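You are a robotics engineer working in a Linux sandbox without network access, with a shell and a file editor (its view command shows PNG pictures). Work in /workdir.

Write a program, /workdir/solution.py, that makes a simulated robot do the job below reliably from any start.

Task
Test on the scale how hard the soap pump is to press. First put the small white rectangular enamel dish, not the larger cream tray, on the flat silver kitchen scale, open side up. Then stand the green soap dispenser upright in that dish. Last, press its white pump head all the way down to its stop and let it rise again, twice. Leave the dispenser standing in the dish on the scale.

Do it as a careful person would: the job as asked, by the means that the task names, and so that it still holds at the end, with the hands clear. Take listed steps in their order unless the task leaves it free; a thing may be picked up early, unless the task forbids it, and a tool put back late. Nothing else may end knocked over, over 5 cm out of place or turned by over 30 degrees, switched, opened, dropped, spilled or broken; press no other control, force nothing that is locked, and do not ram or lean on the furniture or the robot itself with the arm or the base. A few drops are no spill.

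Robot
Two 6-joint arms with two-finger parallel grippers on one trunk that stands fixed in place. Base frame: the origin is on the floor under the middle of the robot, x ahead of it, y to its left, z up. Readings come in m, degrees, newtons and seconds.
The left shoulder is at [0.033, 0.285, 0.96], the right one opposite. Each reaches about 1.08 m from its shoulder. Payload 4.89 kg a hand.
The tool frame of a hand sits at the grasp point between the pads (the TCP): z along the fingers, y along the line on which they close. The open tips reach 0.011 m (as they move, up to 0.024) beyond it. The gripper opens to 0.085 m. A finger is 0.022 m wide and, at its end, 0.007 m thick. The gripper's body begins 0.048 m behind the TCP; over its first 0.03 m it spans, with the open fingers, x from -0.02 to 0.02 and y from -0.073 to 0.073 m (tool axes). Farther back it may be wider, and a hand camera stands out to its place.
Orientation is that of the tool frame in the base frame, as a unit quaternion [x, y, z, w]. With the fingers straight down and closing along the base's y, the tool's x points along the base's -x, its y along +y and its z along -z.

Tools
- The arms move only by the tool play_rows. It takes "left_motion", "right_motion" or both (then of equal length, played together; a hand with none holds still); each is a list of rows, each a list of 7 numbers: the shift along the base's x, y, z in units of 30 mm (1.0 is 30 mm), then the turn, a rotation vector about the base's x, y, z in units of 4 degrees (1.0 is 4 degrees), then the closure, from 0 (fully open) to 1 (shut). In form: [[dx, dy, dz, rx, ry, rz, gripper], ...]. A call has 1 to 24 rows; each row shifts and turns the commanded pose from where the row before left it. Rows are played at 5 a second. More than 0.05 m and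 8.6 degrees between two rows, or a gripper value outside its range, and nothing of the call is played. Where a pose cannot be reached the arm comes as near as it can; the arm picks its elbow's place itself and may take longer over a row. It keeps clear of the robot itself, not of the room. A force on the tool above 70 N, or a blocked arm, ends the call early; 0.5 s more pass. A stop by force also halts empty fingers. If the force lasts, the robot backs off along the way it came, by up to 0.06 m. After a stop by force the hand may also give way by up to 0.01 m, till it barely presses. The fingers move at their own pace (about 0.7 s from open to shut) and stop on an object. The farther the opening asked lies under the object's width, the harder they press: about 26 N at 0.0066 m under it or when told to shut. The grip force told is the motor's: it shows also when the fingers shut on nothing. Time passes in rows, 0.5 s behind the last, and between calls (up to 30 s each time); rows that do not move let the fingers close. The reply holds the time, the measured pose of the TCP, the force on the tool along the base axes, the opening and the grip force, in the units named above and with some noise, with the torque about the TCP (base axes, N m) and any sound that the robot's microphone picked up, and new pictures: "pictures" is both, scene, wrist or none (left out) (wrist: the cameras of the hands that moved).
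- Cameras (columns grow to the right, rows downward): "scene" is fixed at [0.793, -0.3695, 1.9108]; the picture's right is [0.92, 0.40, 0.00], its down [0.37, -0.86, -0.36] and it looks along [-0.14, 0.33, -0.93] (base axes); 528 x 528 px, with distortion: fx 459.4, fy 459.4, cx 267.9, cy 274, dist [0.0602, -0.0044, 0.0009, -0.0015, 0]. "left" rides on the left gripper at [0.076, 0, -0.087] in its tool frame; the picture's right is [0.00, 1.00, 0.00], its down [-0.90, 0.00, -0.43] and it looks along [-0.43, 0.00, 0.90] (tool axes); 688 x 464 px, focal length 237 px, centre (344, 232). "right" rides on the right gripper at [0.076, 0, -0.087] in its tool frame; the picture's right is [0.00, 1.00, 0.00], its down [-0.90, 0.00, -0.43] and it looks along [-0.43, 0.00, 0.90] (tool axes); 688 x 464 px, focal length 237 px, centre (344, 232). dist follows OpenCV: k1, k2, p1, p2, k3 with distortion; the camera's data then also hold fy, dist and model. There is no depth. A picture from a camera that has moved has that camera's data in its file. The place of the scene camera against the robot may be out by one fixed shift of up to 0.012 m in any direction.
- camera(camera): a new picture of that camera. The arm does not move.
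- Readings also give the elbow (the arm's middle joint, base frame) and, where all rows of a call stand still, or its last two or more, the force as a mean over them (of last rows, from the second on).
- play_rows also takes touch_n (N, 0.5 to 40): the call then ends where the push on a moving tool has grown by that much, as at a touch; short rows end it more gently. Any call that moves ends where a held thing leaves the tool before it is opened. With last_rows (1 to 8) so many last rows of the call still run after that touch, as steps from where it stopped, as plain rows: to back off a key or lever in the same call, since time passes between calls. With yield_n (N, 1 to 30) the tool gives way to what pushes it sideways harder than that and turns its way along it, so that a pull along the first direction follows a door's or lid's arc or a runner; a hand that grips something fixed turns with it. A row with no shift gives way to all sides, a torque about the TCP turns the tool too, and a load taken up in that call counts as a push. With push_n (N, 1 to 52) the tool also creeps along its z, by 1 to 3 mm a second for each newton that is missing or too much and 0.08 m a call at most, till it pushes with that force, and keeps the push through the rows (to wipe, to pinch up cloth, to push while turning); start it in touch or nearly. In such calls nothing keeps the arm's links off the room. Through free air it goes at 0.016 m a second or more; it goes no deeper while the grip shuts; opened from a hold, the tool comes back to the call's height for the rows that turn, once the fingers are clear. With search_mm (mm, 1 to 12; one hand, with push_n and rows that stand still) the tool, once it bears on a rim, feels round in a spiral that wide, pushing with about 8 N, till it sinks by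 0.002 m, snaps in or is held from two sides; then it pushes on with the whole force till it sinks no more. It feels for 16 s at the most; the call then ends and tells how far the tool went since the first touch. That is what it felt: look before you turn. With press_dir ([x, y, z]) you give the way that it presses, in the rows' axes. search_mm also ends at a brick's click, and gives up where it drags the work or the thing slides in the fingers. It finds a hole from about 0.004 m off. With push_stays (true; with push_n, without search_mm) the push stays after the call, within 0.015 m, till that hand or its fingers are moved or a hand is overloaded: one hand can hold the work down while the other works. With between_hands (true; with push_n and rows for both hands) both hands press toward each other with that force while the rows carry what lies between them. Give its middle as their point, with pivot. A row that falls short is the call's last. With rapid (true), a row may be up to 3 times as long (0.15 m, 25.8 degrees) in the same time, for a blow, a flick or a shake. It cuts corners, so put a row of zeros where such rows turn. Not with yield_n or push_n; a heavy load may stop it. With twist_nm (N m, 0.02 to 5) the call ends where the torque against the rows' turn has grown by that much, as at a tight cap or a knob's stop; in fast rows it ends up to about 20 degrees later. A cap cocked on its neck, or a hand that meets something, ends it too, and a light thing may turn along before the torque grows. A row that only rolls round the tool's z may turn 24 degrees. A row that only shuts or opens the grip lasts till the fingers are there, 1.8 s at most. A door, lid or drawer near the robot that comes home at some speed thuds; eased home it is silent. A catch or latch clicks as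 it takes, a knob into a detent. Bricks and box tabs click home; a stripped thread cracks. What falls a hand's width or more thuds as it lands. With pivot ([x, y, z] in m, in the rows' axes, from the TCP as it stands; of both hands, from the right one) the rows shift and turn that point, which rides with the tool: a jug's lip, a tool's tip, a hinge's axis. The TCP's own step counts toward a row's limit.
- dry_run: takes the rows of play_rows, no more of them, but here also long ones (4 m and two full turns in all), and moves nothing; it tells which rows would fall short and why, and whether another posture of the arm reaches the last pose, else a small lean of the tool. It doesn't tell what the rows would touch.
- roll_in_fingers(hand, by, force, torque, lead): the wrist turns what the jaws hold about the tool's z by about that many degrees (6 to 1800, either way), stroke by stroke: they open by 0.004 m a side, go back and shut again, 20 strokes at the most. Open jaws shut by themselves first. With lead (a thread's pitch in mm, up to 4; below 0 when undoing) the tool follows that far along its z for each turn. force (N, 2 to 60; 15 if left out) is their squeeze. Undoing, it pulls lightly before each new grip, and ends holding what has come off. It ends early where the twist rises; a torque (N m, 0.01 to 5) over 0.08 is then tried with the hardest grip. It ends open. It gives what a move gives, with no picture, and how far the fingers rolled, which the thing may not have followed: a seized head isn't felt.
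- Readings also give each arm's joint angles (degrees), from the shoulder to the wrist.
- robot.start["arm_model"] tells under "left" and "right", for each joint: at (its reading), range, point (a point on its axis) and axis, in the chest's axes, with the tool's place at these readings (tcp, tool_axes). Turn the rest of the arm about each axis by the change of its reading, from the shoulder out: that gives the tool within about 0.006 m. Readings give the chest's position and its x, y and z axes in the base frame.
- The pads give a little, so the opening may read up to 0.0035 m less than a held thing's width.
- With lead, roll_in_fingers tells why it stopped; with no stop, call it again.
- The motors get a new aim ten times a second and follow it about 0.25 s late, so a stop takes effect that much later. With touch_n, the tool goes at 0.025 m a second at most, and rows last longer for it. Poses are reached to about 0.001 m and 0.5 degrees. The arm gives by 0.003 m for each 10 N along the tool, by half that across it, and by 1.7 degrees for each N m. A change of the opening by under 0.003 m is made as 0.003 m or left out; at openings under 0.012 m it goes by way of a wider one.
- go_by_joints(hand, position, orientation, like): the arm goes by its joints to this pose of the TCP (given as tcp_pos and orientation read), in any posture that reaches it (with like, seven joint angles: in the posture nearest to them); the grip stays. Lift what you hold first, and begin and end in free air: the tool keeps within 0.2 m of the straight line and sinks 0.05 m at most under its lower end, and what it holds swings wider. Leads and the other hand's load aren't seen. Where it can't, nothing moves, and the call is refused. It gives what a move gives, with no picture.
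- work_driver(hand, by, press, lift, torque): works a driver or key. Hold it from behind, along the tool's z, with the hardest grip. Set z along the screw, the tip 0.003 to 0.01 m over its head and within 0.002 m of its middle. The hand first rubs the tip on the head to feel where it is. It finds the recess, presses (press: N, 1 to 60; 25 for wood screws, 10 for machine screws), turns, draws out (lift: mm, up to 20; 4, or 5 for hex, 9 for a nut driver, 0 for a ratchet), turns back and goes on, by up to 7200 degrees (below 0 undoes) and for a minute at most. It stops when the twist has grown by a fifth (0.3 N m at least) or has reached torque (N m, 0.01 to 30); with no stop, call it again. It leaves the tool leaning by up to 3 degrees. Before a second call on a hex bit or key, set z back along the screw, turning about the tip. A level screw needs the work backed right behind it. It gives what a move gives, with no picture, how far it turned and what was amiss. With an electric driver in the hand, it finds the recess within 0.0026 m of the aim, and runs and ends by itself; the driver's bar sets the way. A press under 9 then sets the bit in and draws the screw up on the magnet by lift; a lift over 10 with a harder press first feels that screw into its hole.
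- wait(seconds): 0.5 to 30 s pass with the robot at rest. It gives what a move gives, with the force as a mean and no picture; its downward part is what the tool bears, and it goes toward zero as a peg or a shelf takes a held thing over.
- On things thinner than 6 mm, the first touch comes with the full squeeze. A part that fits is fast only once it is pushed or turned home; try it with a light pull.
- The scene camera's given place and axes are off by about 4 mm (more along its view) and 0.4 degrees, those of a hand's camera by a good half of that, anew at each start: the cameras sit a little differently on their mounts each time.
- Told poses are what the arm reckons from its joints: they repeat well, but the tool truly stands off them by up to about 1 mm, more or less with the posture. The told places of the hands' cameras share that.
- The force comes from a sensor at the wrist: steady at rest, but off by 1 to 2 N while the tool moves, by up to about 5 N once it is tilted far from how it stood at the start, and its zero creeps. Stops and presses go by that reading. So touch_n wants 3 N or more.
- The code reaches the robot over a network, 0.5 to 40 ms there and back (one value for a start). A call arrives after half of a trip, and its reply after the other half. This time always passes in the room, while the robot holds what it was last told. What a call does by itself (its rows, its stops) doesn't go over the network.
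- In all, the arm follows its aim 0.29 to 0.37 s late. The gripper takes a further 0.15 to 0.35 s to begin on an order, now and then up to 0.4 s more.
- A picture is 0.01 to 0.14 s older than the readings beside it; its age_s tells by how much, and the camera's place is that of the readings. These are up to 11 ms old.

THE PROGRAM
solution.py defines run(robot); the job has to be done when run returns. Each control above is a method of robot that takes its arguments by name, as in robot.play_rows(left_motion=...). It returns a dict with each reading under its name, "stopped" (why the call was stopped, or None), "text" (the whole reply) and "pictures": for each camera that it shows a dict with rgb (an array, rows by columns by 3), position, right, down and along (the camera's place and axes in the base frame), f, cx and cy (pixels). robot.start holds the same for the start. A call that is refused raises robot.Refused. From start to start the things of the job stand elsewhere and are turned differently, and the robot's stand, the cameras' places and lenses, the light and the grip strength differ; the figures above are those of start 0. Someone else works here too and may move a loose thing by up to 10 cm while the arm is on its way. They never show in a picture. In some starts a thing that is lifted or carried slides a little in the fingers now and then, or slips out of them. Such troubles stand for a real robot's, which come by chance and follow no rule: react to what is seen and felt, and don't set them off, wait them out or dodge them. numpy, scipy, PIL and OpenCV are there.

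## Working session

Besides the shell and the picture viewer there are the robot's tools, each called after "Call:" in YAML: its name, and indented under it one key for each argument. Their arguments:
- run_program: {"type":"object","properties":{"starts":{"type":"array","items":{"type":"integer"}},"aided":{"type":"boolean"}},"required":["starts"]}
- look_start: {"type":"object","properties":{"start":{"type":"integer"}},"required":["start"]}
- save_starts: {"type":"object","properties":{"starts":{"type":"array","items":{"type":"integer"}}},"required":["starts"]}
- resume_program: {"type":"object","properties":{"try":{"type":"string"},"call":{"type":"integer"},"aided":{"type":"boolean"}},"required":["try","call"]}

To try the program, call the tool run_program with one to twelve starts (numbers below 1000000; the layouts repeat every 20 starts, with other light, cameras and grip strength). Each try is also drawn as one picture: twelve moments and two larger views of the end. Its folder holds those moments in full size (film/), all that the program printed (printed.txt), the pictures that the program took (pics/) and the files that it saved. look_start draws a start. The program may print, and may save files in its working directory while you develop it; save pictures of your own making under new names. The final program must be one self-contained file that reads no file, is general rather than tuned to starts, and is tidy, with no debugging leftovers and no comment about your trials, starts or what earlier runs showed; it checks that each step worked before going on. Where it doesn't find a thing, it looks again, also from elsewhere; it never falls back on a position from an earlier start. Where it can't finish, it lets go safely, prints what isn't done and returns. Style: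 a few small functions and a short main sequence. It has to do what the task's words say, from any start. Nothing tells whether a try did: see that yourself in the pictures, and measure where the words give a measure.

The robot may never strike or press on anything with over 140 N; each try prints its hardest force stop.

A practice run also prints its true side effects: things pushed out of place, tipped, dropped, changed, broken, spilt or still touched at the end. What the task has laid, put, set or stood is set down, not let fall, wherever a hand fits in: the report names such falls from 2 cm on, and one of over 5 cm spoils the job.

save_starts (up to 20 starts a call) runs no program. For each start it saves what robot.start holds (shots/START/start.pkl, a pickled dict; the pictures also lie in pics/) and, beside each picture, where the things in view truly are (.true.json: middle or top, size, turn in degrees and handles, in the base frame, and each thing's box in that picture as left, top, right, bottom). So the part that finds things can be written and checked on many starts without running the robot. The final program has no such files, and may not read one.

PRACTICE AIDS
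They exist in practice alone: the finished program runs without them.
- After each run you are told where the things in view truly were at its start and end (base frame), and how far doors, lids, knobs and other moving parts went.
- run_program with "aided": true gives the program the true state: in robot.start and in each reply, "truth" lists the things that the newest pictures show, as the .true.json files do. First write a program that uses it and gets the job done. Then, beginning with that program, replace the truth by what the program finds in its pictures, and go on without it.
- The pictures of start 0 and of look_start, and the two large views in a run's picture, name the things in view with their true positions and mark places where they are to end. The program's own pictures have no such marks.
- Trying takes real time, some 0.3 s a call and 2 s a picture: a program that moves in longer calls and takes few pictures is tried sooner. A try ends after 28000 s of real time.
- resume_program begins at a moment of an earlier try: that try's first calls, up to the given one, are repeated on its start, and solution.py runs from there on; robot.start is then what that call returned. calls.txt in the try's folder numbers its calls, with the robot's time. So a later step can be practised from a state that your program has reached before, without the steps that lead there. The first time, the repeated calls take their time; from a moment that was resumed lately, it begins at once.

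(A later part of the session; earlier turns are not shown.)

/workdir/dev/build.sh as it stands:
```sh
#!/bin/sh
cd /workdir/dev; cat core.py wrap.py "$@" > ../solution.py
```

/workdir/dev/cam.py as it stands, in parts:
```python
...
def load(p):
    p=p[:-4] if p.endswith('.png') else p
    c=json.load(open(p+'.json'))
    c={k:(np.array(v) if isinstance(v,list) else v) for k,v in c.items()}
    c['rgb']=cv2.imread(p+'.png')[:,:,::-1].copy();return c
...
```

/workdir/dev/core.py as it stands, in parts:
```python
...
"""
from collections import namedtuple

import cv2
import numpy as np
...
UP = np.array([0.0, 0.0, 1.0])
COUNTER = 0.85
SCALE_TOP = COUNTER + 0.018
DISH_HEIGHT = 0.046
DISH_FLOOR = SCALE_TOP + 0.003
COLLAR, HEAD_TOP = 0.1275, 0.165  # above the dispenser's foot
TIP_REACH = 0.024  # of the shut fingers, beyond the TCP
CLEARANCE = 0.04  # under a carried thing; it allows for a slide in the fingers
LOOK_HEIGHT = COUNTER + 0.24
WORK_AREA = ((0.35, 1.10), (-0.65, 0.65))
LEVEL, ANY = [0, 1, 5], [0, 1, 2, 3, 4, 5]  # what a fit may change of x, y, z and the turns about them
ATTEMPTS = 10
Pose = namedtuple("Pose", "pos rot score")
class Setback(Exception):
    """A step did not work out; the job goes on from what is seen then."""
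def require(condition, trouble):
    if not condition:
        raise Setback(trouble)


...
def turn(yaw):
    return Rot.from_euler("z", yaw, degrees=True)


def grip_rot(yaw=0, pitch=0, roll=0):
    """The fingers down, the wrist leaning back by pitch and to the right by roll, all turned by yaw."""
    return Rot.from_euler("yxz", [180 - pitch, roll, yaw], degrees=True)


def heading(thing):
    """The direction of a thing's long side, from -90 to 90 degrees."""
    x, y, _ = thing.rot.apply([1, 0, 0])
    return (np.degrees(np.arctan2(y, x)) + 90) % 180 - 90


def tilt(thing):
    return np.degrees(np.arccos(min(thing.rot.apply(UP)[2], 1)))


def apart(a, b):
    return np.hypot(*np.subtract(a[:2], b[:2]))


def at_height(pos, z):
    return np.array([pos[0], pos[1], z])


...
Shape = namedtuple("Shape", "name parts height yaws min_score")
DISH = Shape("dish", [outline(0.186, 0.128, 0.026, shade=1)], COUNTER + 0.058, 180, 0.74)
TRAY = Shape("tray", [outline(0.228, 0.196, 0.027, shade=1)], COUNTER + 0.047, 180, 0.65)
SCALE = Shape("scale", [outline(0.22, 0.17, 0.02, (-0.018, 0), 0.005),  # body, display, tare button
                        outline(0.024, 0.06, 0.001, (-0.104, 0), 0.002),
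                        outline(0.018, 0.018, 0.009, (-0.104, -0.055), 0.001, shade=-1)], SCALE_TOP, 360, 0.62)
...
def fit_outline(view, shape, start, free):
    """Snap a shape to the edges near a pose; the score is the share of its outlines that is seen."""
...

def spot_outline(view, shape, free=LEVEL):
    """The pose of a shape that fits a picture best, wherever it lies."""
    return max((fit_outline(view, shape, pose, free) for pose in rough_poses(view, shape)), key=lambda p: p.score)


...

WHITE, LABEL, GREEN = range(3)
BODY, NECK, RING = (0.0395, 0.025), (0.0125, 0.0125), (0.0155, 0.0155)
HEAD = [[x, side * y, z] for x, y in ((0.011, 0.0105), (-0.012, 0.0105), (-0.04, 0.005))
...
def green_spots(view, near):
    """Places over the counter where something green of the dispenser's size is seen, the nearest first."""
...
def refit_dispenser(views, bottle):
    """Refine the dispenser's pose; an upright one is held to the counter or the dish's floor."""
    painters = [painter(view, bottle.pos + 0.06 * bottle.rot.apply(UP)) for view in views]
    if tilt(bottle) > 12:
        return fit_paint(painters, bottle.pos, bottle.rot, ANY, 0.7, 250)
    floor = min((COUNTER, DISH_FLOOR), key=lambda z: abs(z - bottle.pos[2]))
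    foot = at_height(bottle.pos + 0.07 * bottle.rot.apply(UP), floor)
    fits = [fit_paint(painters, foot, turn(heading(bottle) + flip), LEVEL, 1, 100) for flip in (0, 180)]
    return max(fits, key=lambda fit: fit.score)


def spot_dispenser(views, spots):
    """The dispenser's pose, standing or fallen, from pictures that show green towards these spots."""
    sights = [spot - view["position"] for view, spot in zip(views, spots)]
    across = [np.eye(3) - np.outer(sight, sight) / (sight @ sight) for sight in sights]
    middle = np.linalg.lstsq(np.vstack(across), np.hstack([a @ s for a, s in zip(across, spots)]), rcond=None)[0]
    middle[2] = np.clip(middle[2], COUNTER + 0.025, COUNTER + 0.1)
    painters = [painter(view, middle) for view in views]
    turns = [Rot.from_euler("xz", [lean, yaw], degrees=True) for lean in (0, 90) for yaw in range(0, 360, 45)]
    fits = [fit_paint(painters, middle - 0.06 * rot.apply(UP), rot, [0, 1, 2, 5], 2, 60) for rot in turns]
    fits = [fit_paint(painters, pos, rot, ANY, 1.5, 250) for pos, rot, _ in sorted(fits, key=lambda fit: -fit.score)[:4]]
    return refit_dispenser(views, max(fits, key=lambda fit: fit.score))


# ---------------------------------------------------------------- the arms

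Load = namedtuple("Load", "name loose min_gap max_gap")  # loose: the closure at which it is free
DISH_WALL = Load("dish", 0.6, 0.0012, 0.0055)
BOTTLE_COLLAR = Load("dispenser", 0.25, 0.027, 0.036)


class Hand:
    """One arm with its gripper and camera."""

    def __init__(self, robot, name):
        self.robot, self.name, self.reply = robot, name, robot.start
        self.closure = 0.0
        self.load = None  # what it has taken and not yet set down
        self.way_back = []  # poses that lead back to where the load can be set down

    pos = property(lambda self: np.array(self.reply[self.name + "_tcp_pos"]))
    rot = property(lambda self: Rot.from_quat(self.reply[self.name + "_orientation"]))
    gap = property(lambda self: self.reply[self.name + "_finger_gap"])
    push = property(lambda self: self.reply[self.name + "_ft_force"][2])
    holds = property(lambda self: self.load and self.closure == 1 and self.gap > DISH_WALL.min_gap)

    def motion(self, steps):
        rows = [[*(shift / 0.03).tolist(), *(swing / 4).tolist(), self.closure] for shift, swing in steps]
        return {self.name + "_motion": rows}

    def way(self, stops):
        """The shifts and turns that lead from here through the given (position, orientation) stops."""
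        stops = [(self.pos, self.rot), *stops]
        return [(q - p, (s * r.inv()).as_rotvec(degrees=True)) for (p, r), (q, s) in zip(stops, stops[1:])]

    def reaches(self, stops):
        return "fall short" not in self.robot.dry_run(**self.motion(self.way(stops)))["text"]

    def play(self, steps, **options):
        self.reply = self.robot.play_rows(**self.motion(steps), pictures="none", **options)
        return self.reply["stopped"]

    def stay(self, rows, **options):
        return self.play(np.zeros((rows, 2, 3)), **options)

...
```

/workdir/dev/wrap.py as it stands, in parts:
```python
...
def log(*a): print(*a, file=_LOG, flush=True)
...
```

```bash
cd /workdir/dev; python3 - <<'E'
s=open('core.py').read()
head=s[:s.index('# ---------------------------------------------------------------- the arms')]
head=head.replace('''LEVEL, ANY = [0, 1, 5], [0, 1, 2, 3, 4, 5]  # what a fit may change of x, y, z and the turns about them''',
'''SLIDE, LEVEL, ANY = [0, 1, 5], [0, 1, 2, 5], range(6)  # what a fit may change of x, y, z and the turns about them''')
head=head.replace('turn(heading(bottle) + flip), LEVEL, 1, 100)','turn(heading(bottle) + flip), SLIDE, 1, 100)')
head=head.replace('rot, [0, 1, 2, 5], 2, 60)','rot, LEVEL, 2, 60)')
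head=head.replace('COUNTER + 0.058, 180, 0.74)','COUNTER + 0.058, 180, 0.7)').replace('COUNTER + 0.047, 180, 0.65)','COUNTER + 0.047, 180, 0.62)')
head=head.replace('LOOK_HEIGHT = COUNTER + 0.24\n','OVER_RIM = SCALE_TOP + DISH_HEIGHT + CLEARANCE\nOVER_CUPS = COUNTER + 0.118 + CLEARANCE\nLOOK_HEIGHT = COUNTER + 0.24\n')
tail='''# ---------------------------------------------------------------- the arms

Load = namedtuple("Load", "name loose min_gap max_gap")  # loose: a closure that leaves it free
DISH_WALL = Load("dish", 0.6, 0.0012, 0.0055)
BOTTLE_COLLAR = Load("dispenser", 0.3, 0.027, 0.036)


class Hand:
    """One arm with its gripper and camera."""

    def __init__(self, robot, name):
        self.robot, self.name, self.reply = robot, name, robot.start
        self.closure = 0.0
        self.load = None  # what it has taken and not yet set down
        self.taken_at = 0.0  # the TCP's height then
        self.way_back = []  # the poses that lead back to where the load can be set down
        self.misses = 0  # failed grips in a row

    pos = property(lambda self: np.array(self.reply[self.name + "_tcp_pos"]))
    rot = property(lambda self: Rot.from_quat(self.reply[self.name + "_orientation"]))
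    gap = property(lambda self: self.reply[self.name + "_finger_gap"])
    push = property(lambda self: self.reply[self.name + "_ft_force"][2])
    holds = property(lambda self: bool(self.load) and self.closure == 1 and self.gap > DISH_WALL.min_gap)

    def steps(self, stops):
        """The shifts and turns that lead from here through the given (position, orientation) stops."""
        stops = [(self.pos, self.rot), *stops]
        return [(q - p, (s * r.inv()).as_rotvec(degrees=True)) for (p, r), (q, s) in zip(stops, stops[1:])]

    def motion(self, steps):
        rows = [[*(shift / 0.03).tolist(), *(swing / 4).tolist(), self.closure] for shift, swing in steps]
        return {self.name + "_motion": rows}

    def reaches(self, stops):
        return "fall short" not in self.robot.dry_run(**self.motion(self.steps(stops)))["text"]

    def play(self, steps, **options):
        self.reply = self.robot.play_rows(**self.motion(steps), pictures="none", **options)
        return self.reply["stopped"]

    def stay(self, rows, **options):
        self.play(np.zeros((rows, 2, 3)), **options)

    def grip(self, closure):
        if closure != self.closure:
            self.closure = closure
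            self.stay(4)

    def move(self, pos, rot=None, speed=0.2, **options):
        """Move straight, starting and ending softly; tells why the move was stopped, if it was."""
        (shift, swing), = self.steps([(pos, self.rot if rot is None else rot)])
        rows = max(np.linalg.norm(shift) * 5 / speed, np.linalg.norm(swing) / 7)
        pace = np.array([0.3, 0.7, *[1] * int(np.clip(rows - 1, 0, 19)), 0.7, 0.3, 0])
        return self.play([(shift * share, swing * share) for share in pace / pace.sum()], **options)

    def go(self, pos, rot=None, speed=0.2, **options):
        """Move, and check that the hand got there with whatever it carries."""
        held = self.holds
        stopped = self.move(pos, rot, speed, **options)
        if held:
            require(self.holds, f"the {self.load.name} slipped out of the fingers")
        require(not stopped and np.linalg.norm(self.pos - pos) < 0.015, f"the {self.name} hand did not get through")

    def rise(self):
        if self.pos[2] < LOOK_HEIGHT - 0.015:
            self.move(at_height(self.pos, LOOK_HEIGHT), speed=0.1)
        self.closure = 0.0

    def picture(self, camera=None):
        camera = camera or self.name
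        return self.robot.camera(camera=camera)["pictures"][camera]

    def look_at(self, spot, aside=0.0):
        """A picture from over a spot, with the open hand clear of the tap and of all that stands on the counter."""
        self.rise()
        pos = at_height(np.clip(spot[:2] + [-0.045, aside], (0.42, -0.4), (0.8, 0.55)), LOOK_HEIGHT)
        require(not self.move(pos, grip_rot(0, 15)), f"the {self.name} hand did not get through")
        return self.picture()

    def park(self):
        pos = np.array([0.4, 0.4 if self.name == "left" else -0.4, COUNTER + 0.37])
        if np.linalg.norm(self.pos - pos) > 0.02:
            self.rise()
            self.move(pos, grip_rot())

    def take(self, load, pos, rot):
        """Feel the way in to a pose, shut the fingers and check what they hold."""
        self.misses += 1
        self.grip(load.loose)
        if not self.move(pos, rot, 0.025, touch_n=6) or np.linalg.norm(self.pos - pos) < 0.004:
            self.grip(1.0)
        if not (self.closure == 1 and load.min_gap < self.gap < load.max_gap):
            self.release(load)
            raise Setback(f"the fingers did not get the {load.name}")
        self.load, self.taken_at, self.way_back, self.misses = load, pos[2], [], 0

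    def carry(self, pos, rot=None, speed=0.06, **options):
        """Go on with the load to where it could not be set down, and remember the way."""
        self.way_back.append((self.pos, self.rot))
        self.go(pos, rot, speed, **options)

    def set_down(self, height, leeway):
        """Lower the load till its weight is borne, as it should be with the TCP at this height, and let go."""
        borne, lowest = self.push + 2.2, height - 0.012
        self.move(at_height(self.pos, lowest), speed=0.025, touch_n=4)
        for _ in range(30):
            if self.push > borne or self.pos[2] < lowest + 0.001:
                break
            self.move(self.pos - 0.0015 * UP)
        require(self.holds, f"the {self.load.name} slipped out of the fingers")
        require(self.push > borne and self.pos[2] < height + leeway, f"the {self.load.name} did not come to rest")
        self.release(self.load)
        self.load = None

    def release(self, load):
        self.grip(load.loose)
        self.move(self.pos - 0.06 * self.rot.apply(UP), speed=0.06)


def withdraw(hand):
    """Take back and set down what the hand still holds, and get the hand clear."""
    if hand.load:
        hand.stay(3)
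    try:
        if hand.holds:
            for pos, rot in reversed(hand.way_back):
                hand.go(pos, rot, 0.06, touch_n=15)
            hand.set_down(min(hand.taken_at, hand.pos[2] - CLEARANCE), leeway=np.inf)
    except (Setback, hand.robot.Refused) as trouble:
        print(f"Setback on the way back: {trouble}.")
    if hand.holds:
        hand.move(at_height(hand.pos, COUNTER + TIP_REACH), speed=0.025, touch_n=4)
        hand.release(hand.load)
    hand.park()


# ---------------------------------------------------------------- finding things

def search_spots(hand):
    """Places over the hand's part of the counter from which to look for something."""
    side = 1 if hand.name == "left" else -1
    return [np.array([x, side * y, COUNTER]) for y in (0.3, 0.1, -0.08) for x in (0.6, 0.8)]


def find_outline(hand, shape, free, near=None):
    """Find the dish or the scale from close by, going first by the scene camera unless a place is given."""
    if near is None:
        near = spot_outline(hand.picture("scene"), shape, SLIDE).pos
    for spot in [near, *search_spots(hand)]:
        for _ in range(3):
            thing = spot_outline(hand.look_at(spot), shape, free)
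            if apart(thing.pos, spot) < 0.04 or thing.score < shape.min_score - 0.1:
                break
            spot = thing.pos
        if thing.score > shape.min_score:
            return thing
    raise Setback(f"the {shape.name} was not found")


def find_dispenser(hand, near):
    """Find the dispenser in two pictures from close by, going first to the green that is nearest to a place."""
    for spot in green_spots(hand.picture("scene"), near)[:1] + [near] + search_spots(hand):
        for _ in range(3):
            views = [hand.look_at(spot, aside) for aside in (0.05, -0.05)]
            spots = [found for view in views for found in green_spots(view, spot)[:1]]
            if len(spots) < 2:
                break
            if apart(spots[1], spot) < 0.07:
                bottle = spot_dispenser(views, spots)
                if bottle.score > MIN_PAINT_SCORE:
                    return bottle
            spot = spots[1]
    raise Setback("the dispenser was not found")


def check_unmoved(view, shape, known):
    seen = spot_outline(view, shape, LEVEL)
    require(seen.score < shape.min_score or apart(seen.pos, known.pos) < 0.015, f"the {shape.name} has moved")


def recheck_dispenser(hand, bottle):
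    """Refine the dispenser's pose from where the hand is, and check that it is still there."""
    seen = refit_dispenser([hand.picture()], bottle)
    require(seen.score > MIN_PAINT_SCORE and apart(seen.pos, bottle.pos) < 0.012, "the dispenser has moved")
    return seen


def on_scale(dish, scale):
    return apart(dish.pos, scale.pos) < 0.02 and tilt(dish) < 5 and abs(dish.pos[2] - SCALE_TOP - DISH_HEIGHT) < 0.01


def in_dish(bottle, dish):
    return apart(bottle.pos, dish.pos) < 0.02 and tilt(bottle) < 1 and bottle.pos[2] > SCALE_TOP


def in_the_way(view, scale):
    """Whether the dispenser stands where the dish or the hand on its wall has to go."""
    places = [scale.pos, scale.pos + [-0.03, 0.07, 0]]
    return any(apart(spot, place) < 0.11 for spot in green_spots(view, scale.pos) for place in places)


def check_stack(hand, scale):
    """Check that the dish is on the scale and the dispenser upright in it; gives the dispenser's pose."""
    dish = find_outline(hand, DISH, ANY, scale.pos)
    require(on_scale(dish, scale), "the dish does not stand squarely on the scale")
    bottle = find_dispenser(hand, dish.pos)
    require(in_dish(bottle, dish), "the dispenser does not stand in the dish")
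    return bottle


# ---------------------------------------------------------------- the dish

def wall_grip(dish, side):
    """The TCP's pose on the left (1) or right (-1) long wall of the dish, leaning as that wall does."""
    frame = dish.rot if dish.rot.apply([1, 0, 0])[0] > 0 else dish.rot * turn(180)
    return dish.pos + frame.apply([0, 0.054 * side, -0.013]), frame * grip_rot(0, 18, -10 * side)


def free_side(view, dish):
    """The wall of the dish that has room for a finger between it and the tray."""
    tray = spot_outline(view, TRAY, LEVEL)
    room = turn(-heading(dish)).apply(tray.pos - dish.pos)[1]
    return -1 if tray.score > TRAY.min_score and -0.06 < room < -0.01 else 1


def take_dish(hand, dish):
    """Grip the dish by a wall, after a miss by the other one; gives the side."""
    side = free_side(hand.look_at(dish.pos), dish) * (-1) ** hand.misses
    pos, rot = wall_grip(dish, side)
    above = pos - 0.08 * rot.apply(UP)
    hand.closure = DISH_WALL.loose
    hand.go(above + 0.07 * UP, rot)
    hand.move(above, rot, 0.025, touch_n=6)
    seen = fit_outline(hand.picture(), DISH, dish, ANY)
    require(seen.score > 0.55 and apart(seen.pos, dish.pos) < 0.008, "the dish has moved")
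    hand.take(DISH_WALL, pos, rot)
    return side


def put_dish_on_scale(hand, dish, scale):
    """Gives the pose of the dish as it is then seen to stand on the scale."""
    side = take_dish(hand, dish)
    goal, rot = wall_grip(Pose(at_height(scale.pos, SCALE_TOP + DISH_HEIGHT), scale.rot, 1), side)
    hand.go(hand.pos + CLEARANCE * UP, speed=0.06)
    if apart(dish.pos, scale.pos) > 0.1:
        high = max(goal[2] + OVER_CUPS - SCALE_TOP, hand.pos[2])
        hand.carry(at_height(hand.pos, high))
        hand.carry(at_height(goal, high) - [0.04, 0.13, 0], rot, 0.1)
        view = hand.picture()
        check_unmoved(view, SCALE, scale)
        require(not in_the_way(view, scale), "the dispenser is in the way")
        hand.carry(at_height(goal, high - 0.01) - [0, 0.06, 0])
    hand.carry(goal + CLEARANCE * UP, rot, 0.08)
    hand.set_down(goal[2], leeway=0.035)
    dish = find_outline(hand, DISH, ANY, scale.pos)
    require(on_scale(dish, scale), "the dish does not stand squarely on the scale")
    return dish


# ---------------------------------------------------------------- the dispenser

def upright_grips(bottle):
    """Ways to take the standing dispenser by its collar, across its nozzle and with the palm clear of its head."""
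    for pitch, twist in [(0, 0)] + [(p, t) for p in (20, -20, 30, -30) for t in (0, 25, -25)]:
        rot, lean = grip_rot(heading(bottle) + twist, pitch), np.radians(abs(pitch))
        back = 0.0385 * np.cos(lean) + 0.04 * np.sin(lean) - 0.042
        yield [(bottle.pos + (COLLAR + lift) * UP - back * rot.apply(UP), rot) for lift in (0, CLEARANCE)]


def raising_grips(bottle):
    """Ways to take the fallen dispenser by its collar and raise it over its foot, with the wrist ending towards us."""
    x, y, _ = bottle.rot.apply(UP)
    way, lean = np.degrees(np.arctan2(y, x)), tilt(bottle)
    for pitch, start, end in product((55, 70, 85), (way, way - np.copysign(360, way)), (0, 45, -45)):
        stops = []
        for share in np.linspace(0, 1, 9):
            frame = Rot.from_euler("yz", [lean * (1 - share), np.interp(share, (0.25, 1), (start, end))], degrees=True)
            sink = BODY[1] * (np.sin(np.radians(lean)) - np.sin(np.radians(lean * (1 - share))))
            foot = bottle.pos + share * turn(way).apply([0.04, 0, 0.008]) - sink * UP
            rot = frame * grip_rot(0, max(pitch, lean - 35))
            stops.append((foot + COLLAR * frame.apply(UP) - 0.008 * rot.apply(UP), rot))
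        if abs(start) < 215:
            yield stops + [(stops[-1][0] + CLEARANCE * UP, rot)]


def take_dispenser(hand, bottle):
    """Grip the dispenser and lift it a little, upright; gives the place of its foot in the tool's axes."""
    fallen = tilt(bottle) > 1
    for (pos, rot), *stops in (raising_grips if fallen else upright_grips)(bottle):
        above = pos - 0.075 * rot.apply(UP)
        high = at_height(above, max(above[2] + 0.02, LOOK_HEIGHT - 0.02))
        approach = [(high, grip_rot(yaw)) for yaw in halfway_yaws(stops, rot)] + [(high, rot), (above, rot)]
        if hand.reaches(approach + [(pos, rot)] + stops):
            break
    else:
        raise Setback("the dispenser is out of reach")
    for stop in approach:
        hand.go(*stop, 0.12)
    shift = collar(recheck_dispenser(hand, bottle)) - collar(bottle)
    shift[2] = 0
    hand.take(BOTTLE_COLLAR, pos + shift, rot)
    for point, attitude in stops:
        (hand.carry if fallen else hand.go)(point + shift, attitude, 0.05, touch_n=15)
    require(hand.gap > BOTTLE_COLLAR.min_gap, "the dispenser slid in the fingers")
    return rot.inv().apply(collar(bottle) - pos) - COLLAR * hand.rot.inv().apply(UP)


def collar(bottle):
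    return bottle.pos + COLLAR * bottle.rot.apply(UP)


def halfway_yaws(stops, rot):
    """The yaw through which the wrist has to wind to rot, if that is far, so that it can unwind along the stops."""
    closing = np.array([r.apply([0, 1, 0]) for r in [r for _, r in reversed(stops)] + [rot]])
    yaw = np.degrees(np.unwrap(np.arctan2(-closing[:, 0], closing[:, 1])))[-1]
    return [yaw / 2] if abs(yaw) > 120 else []


def stand_dispenser(hand, foot, goal, rot):
    """Carry the held dispenser higher than the dish's rim and stand it on goal."""
    offset = -rot.apply(foot)
    hand.carry(at_height(hand.pos, OVER_RIM + offset[2]), speed=0.05)
    hand.carry(at_height(goal, OVER_RIM) + offset, rot)
    hand.set_down(goal[2] + offset[2], leeway=CLEARANCE + 0.002)


def set_aside(hand, bottle, scale):
    """Stand the dispenser, upright or fallen as it is, on the counter to the left of the scale."""
    foot = take_dispenser(hand, bottle)
    stand_dispenser(hand, foot, at_height(scale.pos + [0, 0.22, 0], COUNTER), hand.rot)
    hand.park()


def stand_in_dish(hand, bottle, dish):
    """Bring the standing dispenser near the dish, low over the counter, then lift it in."""
    foot = take_dispenser(hand, bottle)
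    rot = turn(heading(dish) - heading(bottle)) * hand.rot
    if apart(bottle.pos, dish.pos) > 0.21:
        near = dish.pos + (bottle.pos - dish.pos) * 0.19 / apart(bottle.pos, dish.pos)
        hand.go(at_height(near, COUNTER + CLEARANCE) - rot.apply(foot), rot, 0.06)
        require(hand.gap > BOTTLE_COLLAR.min_gap, "the dispenser slid in the fingers")
    check_unmoved(hand.picture(), DISH, dish)
    stand_dispenser(hand, foot, at_height(dish.pos, DISH_FLOOR), rot)


def press_pump(hand, bottle):
    """One stroke with the shut fingertips, harder till the head sinks no more; gives the force that got it there."""
    hand.go(bottle.pos + (HEAD_TOP + TIP_REACH + 0.02) * UP, grip_rot(heading(bottle)))
    top = recheck_dispenser(hand, bottle).pos + (HEAD_TOP + TIP_REACH) * UP
    hand.grip(1.0)
    hand.go(top + 0.006 * UP)
    idle, depth = hand.push, 0.0
    require(hand.move(top - 0.008 * UP, speed=0.01, touch_n=3), "the fingertips missed the pump head")
    for force in range(12, 40, 4):
        hand.stay(8, push_n=force)
        before, depth = depth, top[2] - hand.pos[2]
        if depth > 0.01 and depth - before < 0.0004:
            break
    at_stop = 0.01 < depth < 0.02 and depth - before < 0.0004
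    nearly_up = hand.pos + 0.011 * UP
    for _ in range(2):
        hand.move(nearly_up, speed=0.02)
    followed = hand.push > idle + 1
    hand.move(top + 0.02 * UP, speed=0.04)
    require(at_stop and followed, "the pump head did not make a full stroke")
    return force - 4


# ---------------------------------------------------------------- the job

def dish_step(left, right, dish, scale):
    if right.load or not on_scale(dish, scale):
        if in_the_way(right.look_at(scale.pos), scale):
            right.park()
            set_aside(left, find_dispenser(left, scale.pos), scale)
        dish = put_dish_on_scale(right, dish, scale)
    right.park()
    return dish


def dispenser_step(hand, dish, scale):
    bottle = find_dispenser(hand, dish.pos)
    if tilt(bottle) > 1:
        set_aside(hand, bottle, scale)
        raise Setback("the dispenser had fallen over and was stood up again")
    if hand.load or not in_dish(bottle, dish):
        stand_in_dish(hand, bottle, dish)
    return check_stack(hand, scale)


def run(robot):
    left, right = Hand(robot, "left"), Hand(robot, "right")
    scale, forces = None, []
    for _ in range(ATTEMPTS):
        try:
            step = "putting the dish on the scale"
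            left.park()
            right.park()
            dish = find_outline(right, DISH, ANY)
            if scale is None or apart(dish.pos, scale.pos) > 0.2:  # else the dish hides it
                scale = find_outline(right, SCALE, LEVEL)
            dish = dish_step(left, right, dish, scale)
            step = "standing the dispenser in the dish"
            bottle = dispenser_step(left, dish, scale)
            while len(forces) < 2:
                step = f"stroke {len(forces) + 1} of the pump"
                forces.append(press_pump(left, bottle))
            step = "the last check"
            check_stack(left, scale)
            left.park()
            print(f"Done. The pump reached its stop at no more than {max(forces)} N.")
            return
        except (Setback, robot.Refused) as trouble:
            print(f"Setback in {step}: {trouble}.")
            withdraw(left)
            withdraw(right)
    print(f"Not done: {step}, and all that follows it.")
'''
head=head.replace('from collections import namedtuple\n','from collections import namedtuple\nfrom itertools import product\n')
head=head.replace('WHITE, LABEL, GREEN = range(3)\n','MIN_PAINT_SCORE = 0.6\nWHITE, LABEL, GREEN = range(3)\n').replace('def spot_outline(view, shape, free=LEVEL)','def spot_outline(view, shape, free)')
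open('core.py','w').write(head+tail)
E
cat > inject.py <<'E'

# ---- fault injection (development only): open the fingers in the middle of a carry
import hashlib as _h
_go = Hand.go
_state = {'n': 0, 'done': False}
def _plan(robot):
    b = [t for t in robot.start['truth'] if t['name'] == 'soap dispenser'][0]
    return np.random.default_rng(int(_h.md5(repr((b['centre'], robot.start['left_tcp_pos'], SEED)).encode()).hexdigest()[:8], 16))
def go(self, pos, rot=None, speed=0.2, **o):
    if self.holds and not _state['done'] and self.load.name == TARGET and apart(pos, self.pos) > 0.1 and pos[2] > 1.03:
        _state['done'] = True
        rng = _plan(self.robot); share = rng.uniform(*SHARE)
        (shift, swing), = self.steps([(pos, self.rot if rot is None else rot)])
        n = min(20, int(np.linalg.norm(shift) * 5 / speed) + 1); k = int(share * n)
        rows = self.motion([(shift / n, swing / n)] * (k + 3))[self.name + '_motion']
        for r in rows[k:]: r[6] = self.load.loose
        log('INJECT drop at share', round(share, 2))
        self.reply = self.robot.play_rows(**{self.name + '_motion': rows}, pictures='none')
        self.stay(4)
        require(self.holds, 'injected slip')
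    return _go(self, pos, rot, speed, **o)
Hand.go = go
E
echo "TARGET,SHARE,SEED='dispenser',(0.3,0.95),1" > cfg.py; ./build.sh cfg.py inject.py; python3 -c "import core"; python3 -m pyflakes core.py
```

```text
python3.13: No module named pyflakes
```

Call:
run_program:
  starts: [16,17,18,19,20,21]
  aided: true

```text
start 16: the program ran to its end; ended at 518 s after 297 calls; force stops 0; side effects: hand soap pump was pressed out of turn; white tray doesn't lie flat; picture: runs/011_start16/film.png
truly, at the start (base frame, m): white enamel dish middle [0.82, -0.293, 0.883], turned -91.0 degrees; kitchen scale pan top [0.748, 0.13, 0.868], turned -90.0 degrees; soap dispenser middle [0.738, 0.354, 0.918], turned -25.0 degrees; soap dispenser pump middle [0.729, 0.358, 1.008], slid to -0.0 (shut 0.0, open 0.013); glass tumbler middle [0.646, -0.218, 0.901], turned -90.0 degrees; glass tumbler middle [0.652, -0.304, 0.901], turned -90.0 degrees
truly, at the end (base frame, m): white enamel dish middle [0.745, 0.229, 0.887], turned -89.0 degrees; kitchen scale pan top [0.748, 0.13, 0.868], turned -90.0 degrees; soap dispenser middle [0.731, 0.319, 0.918], turned -1.0 degrees; soap dispenser pump middle [0.722, 0.319, 1.008], slid to -0.0 (shut 0.0, open 0.013); glass tumbler middle [0.652, -0.304, 0.901], turned -90.0 degrees; glass tumbler middle [0.646, -0.218, 0.901], turned -90.0 degrees
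truly, parts that move: soap dispenser pump slides from 0 (shut) to 13 (open) mm: -0 at the start, -0 to 4.3 on the way, -0 at the end; blue spray trigger turns from 0 (shut) to 20 (open) degrees: -0 at the start, -0 to -0 on the way, -0 at the end; water heat dial turns from 0 (shut) to 120 (open) degrees: 0 at the start, 0 to 0 on the way, 0 at the end; tap spout turns from 0 (shut) to -55 (open) degrees: 0 at the start, 0 to 0 on the way, 0 at the end; tap lever turns from 0 (shut) to 50 (open) degrees: 0 at the start, 0 to 0 on the way, 0 at the end; kitchen scale tare button slides from 0 (shut) to 2 (open) mm: -0 at the start, -0 to -0 on the way, -0 at the end; top linen unit drawer slides from 0 (shut) to 495 (open) mm: 0 at the start, 0 to 0 on the way, 0 at the end; warm water key slides from 0 (shut) to 3 (open) mm: -0 at the start, -0 to -0 on the way, -0 at the end
Setback in standing the dispenser in the dish: the dispenser did not come to rest.
Setback in putting the dish on the scale: the dish has moved.
Setback in putting the dish on the scale: the dish was not found.
Setback in putting the dish on the scale: the dish has moved.
Setback in putting the dish on the scale: the dish was not found.
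Setback in putting the dish on the scale: the dish has moved.
Setback in putting the dish on the scale: the dish was not found.
Setback in putting the dish on the scale: the dish was not found.
Setback in putting the dish on the scale: the dish has moved.
Setback in putting the dish on the scale: the dish has moved.
Not done: putting the dish on the scale, and all that follows it.

start 17: the program ran to its end; ended at 703 s after 281 calls; force stops 0; side effects: none; picture: runs/011_start17/film.png
truly, at the start (base frame, m): white enamel dish middle [0.82, -0.393, 0.883], turned -91.0 degrees; kitchen scale pan top [0.748, 0.03, 0.868], turned -90.0 degrees; soap dispenser middle [0.758, 0.203, 0.918], turned 24.0 degrees; soap dispenser pump middle [0.749, 0.199, 1.008], slid to -0.0 (shut 0.0, open 0.013)
truly, at the end (base frame, m): white enamel dish middle [0.822, -0.388, 0.883], turned -92.0 degrees; kitchen scale pan top [0.748, 0.03, 0.868], turned -90.0 degrees; soap dispenser middle [0.744, 0.25, 0.918], turned 24.0 degrees; soap dispenser pump middle [0.735, 0.246, 1.008], slid to -0.0 (shut 0.0, open 0.013); glass tumbler middle [0.653, -0.404, 0.901], turned -90.0 degrees; glass tumbler middle [0.646, -0.318, 0.901], turned -90.0 degrees
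truly, parts that move: soap dispenser pump slides from 0 (shut) to 13 (open) mm: -0 at the start, -0 to -0 on the way, -0 at the end; blue spray trigger turns from 0 (shut) to 20 (open) degrees: -0 at the start, -0 to -0 on the way, -0 at the end; tap spout turns from 0 (shut) to -55 (open) degrees: 0 at the start, 0 to 0 on the way, 0 at the end; water heat dial turns from 0 (shut) to 120 (open) degrees: 0 at the start, 0 to 0 on the way, 0 at the end; kitchen scale tare button slides from 0 (shut) to 2 (open) mm: -0 at the start, -0 to -0 on the way, -0 at the end; top linen unit drawer slides from 0 (shut) to 495 (open) mm: 0 at the start, 0 to 0 on the way, 0 at the end; second linen unit drawer slides from 0 (shut) to 495 (open) mm: 0 at the start, 0 to 0 on the way, 0 at the end; warm water key slides from 0 (shut) to 3 (open) mm: -0 at the start, -0 to -0 on the way, -0 at the end
Setback in putting the dish on the scale: the dispenser is in the way.
Setback in putting the dish on the scale: the dispenser is in the way.
Setback in putting the dish on the scale: the dispenser is in the way.
Setback in putting the dish on the scale: the dispenser is in the way.
Setback in putting the dish on the scale: the dispenser is in the way.
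Setback in putting the dish on the scale: the dispenser is in the way.
Setback in putting the dish on the scale: the dispenser is in the way.
Setback in putting the dish on the scale: the dispenser is in the way.
Setback in putting the dish on the scale: the dish has moved.
Setback in putting the dish on the scale: the dish has moved.
Not done: putting the dish on the scale, and all that follows it.

start 18: the program ran to its end; ended at 218 s after 122 calls; force stops 0; side effects: none; picture: runs/011_start18/film.png
truly, at the start (base frame, m): white enamel dish middle [0.72, -0.343, 0.883], turned -91.0 degrees; kitchen scale pan top [0.648, 0.08, 0.868], turned -90.0 degrees; soap dispenser middle [0.783, 0.385, 0.918], turned 6.0 degrees; soap dispenser pump middle [0.773, 0.384, 1.008], slid to -0.0 (shut 0.0, open 0.013); glass tumbler middle [0.546, -0.268, 0.901], turned -90.0 degrees; tall white cup middle [0.686, -0.165, 0.909], turned -90.0 degrees; glass tumbler middle [0.552, -0.354, 0.901], turned -90.0 degrees; kitchen scale tare button middle [0.544, 0.025, 0.869], slid to -0.0 (shut 0.0, open 0.002); tall white cup middle [0.786, -0.165, 0.909], turned -90.0 degrees
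truly, at the end (base frame, m): white enamel dish middle [0.65, 0.081, 0.891], turned -90.0 degrees; kitchen scale pan top [0.648, 0.08, 0.868], turned -90.0 degrees; soap dispenser middle [0.647, 0.086, 0.94], turned 5.0 degrees; soap dispenser pump middle [0.637, 0.085, 1.03], slid to -0.0 (shut 0.0, open 0.013); glass tumbler middle [0.552, -0.354, 0.901], turned -90.0 degrees; glass tumbler middle [0.546, -0.268, 0.901], turned -90.0 degrees; tap spout middle [0.81, -0.576, 1.194], turned to 0.0 degrees (shut 0.0, open -55.0)
truly, parts that move: soap dispenser pump slides from 0 (shut) to 13 (open) mm: -0 at the start, -0 to 13 on the way, -0 at the end; kitchen scale tare button slides from 0 (shut) to 2 (open) mm: -0 at the start, -0 to -0 on the way, -0 at the end; tap spout turns from 0 (shut) to -55 (open) degrees: 0 at the start, 0 to 0 on the way, 0 at the end; blue spray trigger turns from 0 (shut) to 20 (open) degrees: -0 at the start, -0 to -0 on the way, -0 at the end; water heat dial turns from 0 (shut) to 120 (open) degrees: 0 at the start, 0 to 0 on the way, 0 at the end; tap lever turns from 0 (shut) to 50 (open) degrees: 0 at the start, 0 to 0 on the way, 0 at the end; top linen unit drawer slides from 0 (shut) to 495 (open) mm: 0 at the start, 0 to 0 on the way, 0 at the end; warm water key slides from 0 (shut) to 3 (open) mm: -0 at the start, -0 to -0 on the way, -0 at the end
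Setback in standing the dispenser in the dish: the dispenser does not stand in the dish.
Done. The pump reached its stop at no more than 16 N.

start 19: the program ran to its end; ended at 371 s after 197 calls; force stops 0; side effects: hand soap tipped; hand soap was dropped, not set down; soap dispenser was let fall 12 cm into its place; picture: runs/011_start19/film.png
truly, at the start (base frame, m): white enamel dish middle [0.77, -0.343, 0.883], turned -91.0 degrees; kitchen scale pan top [0.698, 0.08, 0.868], turned -90.0 degrees; soap dispenser middle [0.615, 0.314, 0.918], turned -133.0 degrees; soap dispenser pump middle [0.622, 0.321, 1.008], slid to -0.0 (shut 0.0, open 0.013); glass tumbler middle [0.596, -0.268, 0.901], turned -90.0 degrees; glass tumbler middle [0.602, -0.354, 0.901], turned -90.0 degrees; kitchen scale tare button middle [0.594, 0.025, 0.869], slid to -0.0 (shut 0.0, open 0.002); tall white cup middle [0.736, -0.165, 0.909], turned -90.0 degrees; kitchen scale middle [0.68, 0.08, 0.859], turned -90.0 degrees; wire draining rack middle [0.723, -0.32, 0.853], turned -90.0 degrees
truly, at the end (base frame, m): white enamel dish middle [0.7, 0.078, 0.891], turned -89.0 degrees; kitchen scale pan top [0.698, 0.08, 0.868], turned -90.0 degrees; soap dispenser middle [0.709, 0.309, 0.874], turned 172.0 degrees; soap dispenser pump middle [0.731, 0.396, 0.873], slid to -0.0 (shut 0.0, open 0.013); glass tumbler middle [0.602, -0.354, 0.901], turned -90.0 degrees; glass tumbler middle [0.596, -0.268, 0.901], turned -90.0 degrees
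truly, parts that move: soap dispenser pump slides from 0 (shut) to 13 (open) mm: -0 at the start, -0 to -0 on the way, -0 at the end; kitchen scale tare button slides from 0 (shut) to 2 (open) mm: -0 at the start, -0 to -0 on the way, -0 at the end; blue spray trigger turns from 0 (shut) to 20 (open) degrees: -0 at the start, -0 to -0 on the way, -0 at the end; tap lever turns from 0 (shut) to 50 (open) degrees: 0 at the start, 0 to 0 on the way, 0 at the end; water heat dial turns from 0 (shut) to 120 (open) degrees: 0 at the start, 0 to 0 on the way, 0 at the end; tap spout turns from 0 (shut) to -55 (open) degrees: 0 at the start, 0 to 0 on the way, 0 at the end; top linen unit drawer slides from 0 (shut) to 495 (open) mm: 0 at the start, 0 to 0 on the way, 0 at the end; warm water key slides from 0 (shut) to 3 (open) mm: -0 at the start, -0 to -0 on the way, -0 at the end
Setback in standing the dispenser in the dish: injected slip.
Setback in standing the dispenser in the dish: the dispenser has moved.
Setback in standing the dispenser in the dish: the dispenser has moved.
Setback in standing the dispenser in the dish: the dispenser has moved.
Setback in standing the dispenser in the dish: the dispenser has moved.
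Setback in standing the dispenser in the dish: the dispenser has moved.
Setback in standing the dispenser in the dish: the dispenser has moved.
Setback in standing the dispenser in the dish: the dispenser has moved.
Setback in standing the dispenser in the dish: the dispenser has moved.
Setback in standing the dispenser in the dish: the dispenser has moved.
Not done: standing the dispenser in the dish, and all that follows it.

start 20: the program ran to its end; ended at 257 s after 139 calls; force stops 0; side effects: hand soap was dropped, not set down; soap dispenser was let fall 5 cm into its place; picture: runs/011_start20/film.png
truly, at the start (base frame, m): white enamel dish middle [0.77, -0.343, 0.883], turned -91.0 degrees; kitchen scale pan top [0.698, 0.08, 0.868], turned -90.0 degrees; soap dispenser middle [0.868, 0.283, 0.918], turned -57.0 degrees; soap dispenser pump middle [0.863, 0.291, 1.008], slid to -0.0 (shut 0.0, open 0.013); glass tumbler middle [0.596, -0.268, 0.901], turned -90.0 degrees; glass tumbler middle [0.602, -0.354, 0.901], turned -90.0 degrees; tall white cup middle [0.736, -0.165, 0.909], turned -90.0 degrees
truly, at the end (base frame, m): white enamel dish middle [0.699, 0.077, 0.891], turned -90.0 degrees; kitchen scale pan top [0.698, 0.08, 0.868], turned -90.0 degrees; soap dispenser middle [0.695, 0.079, 0.94], turned 2.0 degrees; soap dispenser pump middle [0.685, 0.079, 1.03], slid to -0.0 (shut 0.0, open 0.013); glass tumbler middle [0.602, -0.354, 0.901], turned -90.0 degrees; glass tumbler middle [0.596, -0.268, 0.901], turned -90.0 degrees
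truly, parts that move: soap dispenser pump slides from 0 (shut) to 13 (open) mm: -0 at the start, -0 to 13 on the way, -0 at the end; blue spray trigger turns from 0 (shut) to 20 (open) degrees: -0 at the start, -0 to -0 on the way, -0 at the end; water heat dial turns from 0 (shut) to 120 (open) degrees: 0 at the start, 0 to 0 on the way, 0 at the end; tap spout turns from 0 (shut) to -55 (open) degrees: 0 at the start, 0 to 0 on the way, 0 at the end; pure water key slides from 0 (shut) to 3 (open) mm: -0 at the start, -0 to -0 on the way, -0 at the end; kitchen scale tare button slides from 0 (shut) to 2 (open) mm: -0 at the start, -0 to -0 on the way, -0 at the end; top linen unit drawer slides from 0 (shut) to 495 (open) mm: 0 at the start, 0 to 0 on the way, 0 at the end; tap lever turns from 0 (shut) to 50 (open) degrees: 0 at the start, 0 to 0 on the way, 0 at the end
Setback in standing the dispenser in the dish: the dispenser slid in the fingers.
Setback in standing the dispenser in the dish: injected slip.
Done. The pump reached its stop at no more than 20 N.

start 21: the program ran to its end; ended at 379 s after 195 calls; force stops 0; side effects: hand soap tipped; hand soap was dropped, not set down; soap dispenser was let fall 14 cm into its place; picture: runs/011_start21/film.png
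truly, at the start (base frame, m): white enamel dish middle [0.77, -0.293, 0.883], turned -91.0 degrees; kitchen scale pan top [0.698, 0.13, 0.868], turned -90.0 degrees; soap dispenser middle [0.762, 0.279, 0.918], turned 136.0 degrees; soap dispenser pump middle [0.769, 0.272, 1.008], slid to -0.0 (shut 0.0, open 0.013); kitchen scale tare button middle [0.594, 0.075, 0.869], slid to -0.0 (shut 0.0, open 0.002); kitchen scale middle [0.68, 0.13, 0.859], turned -90.0 degrees; glass tumbler middle [0.596, -0.218, 0.901], turned -90.0 degrees
truly, at the end (base frame, m): white enamel dish middle [0.7, 0.129, 0.891], turned -90.0 degrees; kitchen scale pan top [0.698, 0.13, 0.868], turned -90.0 degrees; soap dispenser middle [0.754, 0.346, 0.874], turned 177.0 degrees; soap dispenser pump middle [0.768, 0.435, 0.874], slid to -0.0 (shut 0.0, open 0.013); glass tumbler middle [0.602, -0.304, 0.901], turned -90.0 degrees; glass tumbler middle [0.596, -0.218, 0.901], turned -90.0 degrees
truly, parts that move: soap dispenser pump slides from 0 (shut) to 13 (open) mm: -0 at the start, -0 to -0 on the way, -0 at the end; kitchen scale tare button slides from 0 (shut) to 2 (open) mm: -0 at the start, -0 to -0 on the way, -0 at the end; tap spout turns from 0 (shut) to -55 (open) degrees: 0 at the start, 0 to 0 on the way, 0 at the end; blue spray trigger turns from 0 (shut) to 20 (open) degrees: -0 at the start, -0 to -0 on the way, -0 at the end; tap lever turns from 0 (shut) to 50 (open) degrees: 0 at the start, 0 to 0 on the way, 0 at the end; top linen unit drawer slides from 0 (shut) to 495 (open) mm: 0 at the start, 0 to 0 on the way, 0 at the end; warm water key slides from 0 (shut) to 3 (open) mm: -0 at the start, -0 to -0 on the way, -0 at the end; rinse water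 key slides from 0 (shut) to 3 (open) mm: -0 at the start, -0 to -0 on the way, -0 at the end
Setback in standing the dispenser in the dish: injected slip.
Setback in standing the dispenser in the dish: the dispenser has moved.
Setback in standing the dispenser in the dish: the dispenser has moved.
Setback in standing the dispenser in the dish: the dispenser has moved.
Setback in standing the dispenser in the dish: the dispenser has moved.
Setback in standing the dispenser in the dish: the dispenser has moved.
Setback in standing the dispenser in the dish: the dispenser has moved.
Setback in standing the dispenser in the dish: the dispenser has moved.
Setback in standing the dispenser in the dish: the dispenser has moved.
Setback in standing the dispenser in the dish: the dispenser has moved.
Not done: standing the dispenser in the dish, and all that follows it.
```

```bash
cd /workdir/runs; sed -n '44,108p' 011_start16/log.txt | cut -c1-135
```

```text
 36 pic left B [0.738, 0.354, 0.918] -25.0 0 D [0.747, 0.125, 0.891] -90.0 0
      spot_dispenser bottle [736, 355, 850] h-21 t0 s0.89 ERR [-2, 1, 0] y4 tt0
 37 dry every row is in reach
 38 75s l [736, 355, 1070] F [0.5, 0.1, 0.0] g 0.0851   
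 39 77s l [736, 356, 1049] F [0.0, 0.6, 0.6] g 0.0851   
 40 pic left B [0.738, 0.354, 0.918] -25.0 0 D [0.747, 0.125, 0.891] -90.0 0
      refit_dispenser bottle [739, 354, 850] h-25 t0 s0.85 ERR [1, 0, 0] y0 tt0
 41 79s l [736, 356, 1049] F [0.1, 0.7, 0.6] g 0.0592   
 42 83s l [739, 354, 974] F [-0.2, 1.1, 0.5] g 0.0592 {'touch_n': 6}  
 43 85s l [739, 354, 974] F [-0.3, 0.7, 0.5] g 0.0304   
 44 88s l [739, 354, 1014] F [0.1, 0.0, -2.9] g 0.0304 {'touch_n': 15}  
 45 90s l [737, 316, 1014] F [0.2, 1.4, -2.3] g 0.0304   
 46 pic left B [0.736, 0.315, 0.959] -4.0 1 D [0.747, 0.125, 0.891] -90.0 0
      spot_outline dish [744, 127, 913] h0 t0 s0.78 ERR [-3, 2, -1] y0 tt0
 47 93s l [738, 316, 1077] F [0.3, -0.3, -2.8] g 0.0304   
INJECT drop at share 0.67
 48 97s l [743, 160, 1079] F [-0.5, 1.0, 0.8] g 0.0595   
 49 99s l [743, 161, 1080] F [-0.4, 1.1, 0.9] g 0.0241   
 50 102s l [745, 125, 1078] F [-0.6, 0.5, 0.0] g 0.022   
 51 105s l [744, 125, 1038] F [0.0, 1.0, 2.5] g 0.022 {'touch_n': 4} stopped in row 12 (left hand): the force on the tool changed by as
!!!! the dispenser did not come to rest
 52 106s l [744, 125, 1038] F [0.0, 0.9, 2.6] g 0.022   
 53 115s l [738, 315, 1074] F [0.7, 0.6, -0.4] g 0.0217 {'touch_n': 15}  
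 54 118s l [738, 316, 1016] F [-0.3, 1.3, 2.9] g 0.0217 {'touch_n': 15}  
 55 120s l [738, 316, 1014] F [-0.1, 1.2, 4.7] g 0.0217 {'touch_n': 4} stopped in row 4 (left hand): the force on the tool changed by a
 56 121s l [738, 316, 1014] F [-0.1, 1.5, 5.6] g 0.0217   
 57 125s l [738, 316, 1014] F [-0.4, 0.2, 0.3] g 0.0595   
 58 127s l [737, 315, 1070] F [0.1, 0.1, -0.1] g 0.0595   
 59 129s l [737, 316, 1089] F [0.0, 0.0, -0.2] g 0.0595   
 60 132s l [400, 401, 1220] F [0.5, 0.3, -0.8] g 0.0851   
 61 pic scene B [0.731, 0.319, 0.918] -1.0 0 D [0.745, 0.229, 0.887] -89.0 19
      spot_outline dish [833, -258, 908] h-0 t0 s0.53 ERR [88, -487, -2] y-1 tt19
 62 136s r [788, -258, 1090] F [0.3, 0.5, -0.9] g 0.0847   
 63 pic right B [0.731, 0.319, 0.918] -1.0 0 D [0.745, 0.229, 0.887] -89.0 19
      spot_outline dish [811, -243, 921] h1 t1 s0.63 ERR [65, -472, 11] y-0 tt19
 64 140s r [555, -300, 1090] F [0.8, 0.5, -0.8] g 0.0847   
 65 pic right B [0.731, 0.319, 0.918] -1.0 0 D [0.745, 0.229, 0.887] -89.0 19
      spot_outline dish [751, -270, 906] h90 t2 s0.77 ERR [7, -500, -4] y89 tt19
 66 142s r [707, -271, 1090] F [0.1, 0.4, -1.3] g 0.0847   
 67 pic right B [0.731, 0.319, 0.918] -1.0 0 D [0.745, 0.229, 0.887] -89.0 19
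      spot_outline dish [799, -293, 919] h1 t2 s0.66 ERR [54, -521, 9] y0 tt19
 68 145s r [754, -293, 1090] F [0.0, 0.6, -0.7] g 0.0847   
 69 pic right B [0.731, 0.319, 0.918] -1.0 0 D [0.745, 0.229, 0.887] -89.0 19
      spot_outline dish [799, -249, 926] h0 t1 s0.65 ERR [55, -478, 16] y-1 tt19
 70 147s r [755, -300, 1090] F [0.2, 1.2, -1.0] g 0.0847   
 71 pic right B [0.731, 0.319, 0.918] -1.0 0 D [0.745, 0.229, 0.887] -89.0 19
      spot_outline dish [799, -294, 927] h1 t1 s0.71 ERR [54, -522, 17] y-0 tt19
 72 pic scene B [0.731, 0.319, 0.918] -1.0 0 D [0.745, 0.229, 0.887] -89.0 19
      spot_outline scale [754, 114, 868] h-6 t0 s0.56 ERR [6, -16, 0] y-6 ttNone
 73 152s r [708, 115, 1090] F [0.0, 0.1, -0.8] g 0.0847   
 74 pic right B [0.731, 0.319, 0.918] -1.0 0 D [0.745, 0.229, 0.887] -89.0 19
      spot_outline scale [747, 129, 861] h-0 t0 s0.78 ERR [-1, -1, -7] y-0 ttNone
 75 155s r [702, 129, 1090] F [0.8, 0.0, -1.1] g 0.0847   
 76 pic right B [0.731, 0.319, 0.918] -1.0 0 D [0.745, 0.229, 0.887] -89.0 19
 77 158s r [754, -294, 1090] F [0.3, 1.0, -0.9] g 0.0847   
 78 pic right B [0.731, 0.319, 0.918] -1.0 0 D [0.745, 0.229, 0.887] -89.0 19
      spot_outline tray [814, -268, 893] h1 t0 s0.87
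 79 160s r [774, -227, 1060] F [0.3, 0.2, -0.3] g 0.0339   
 80 165s r [774, -227, 989] F [0.6, 0.6, -0.1] g 0.0339 {'touch_n': 6}  
 81 pic right B [0.731, 0.319, 0.918] -1.0 0 D [0.745, 0.229, 0.887] -89.0 19
      fit_outline dish [800, -287, 928] h-3 t6 s0.40 ERR [54, -519, 18] y-4 tt19
!!!! the dish has moved
 82 167s r [774, -228, 1089] F [0.5, 0.6, -0.4] g 0.0339   
 83 171s r [400, -399, 1220] F [0.4, 0.8, 0.1] g 0.0847   
 84 pic scene B [0.731, 0.319, 0.918] -1.0 0 D [0.745, 0.229, 0.887] -89.0 19
```

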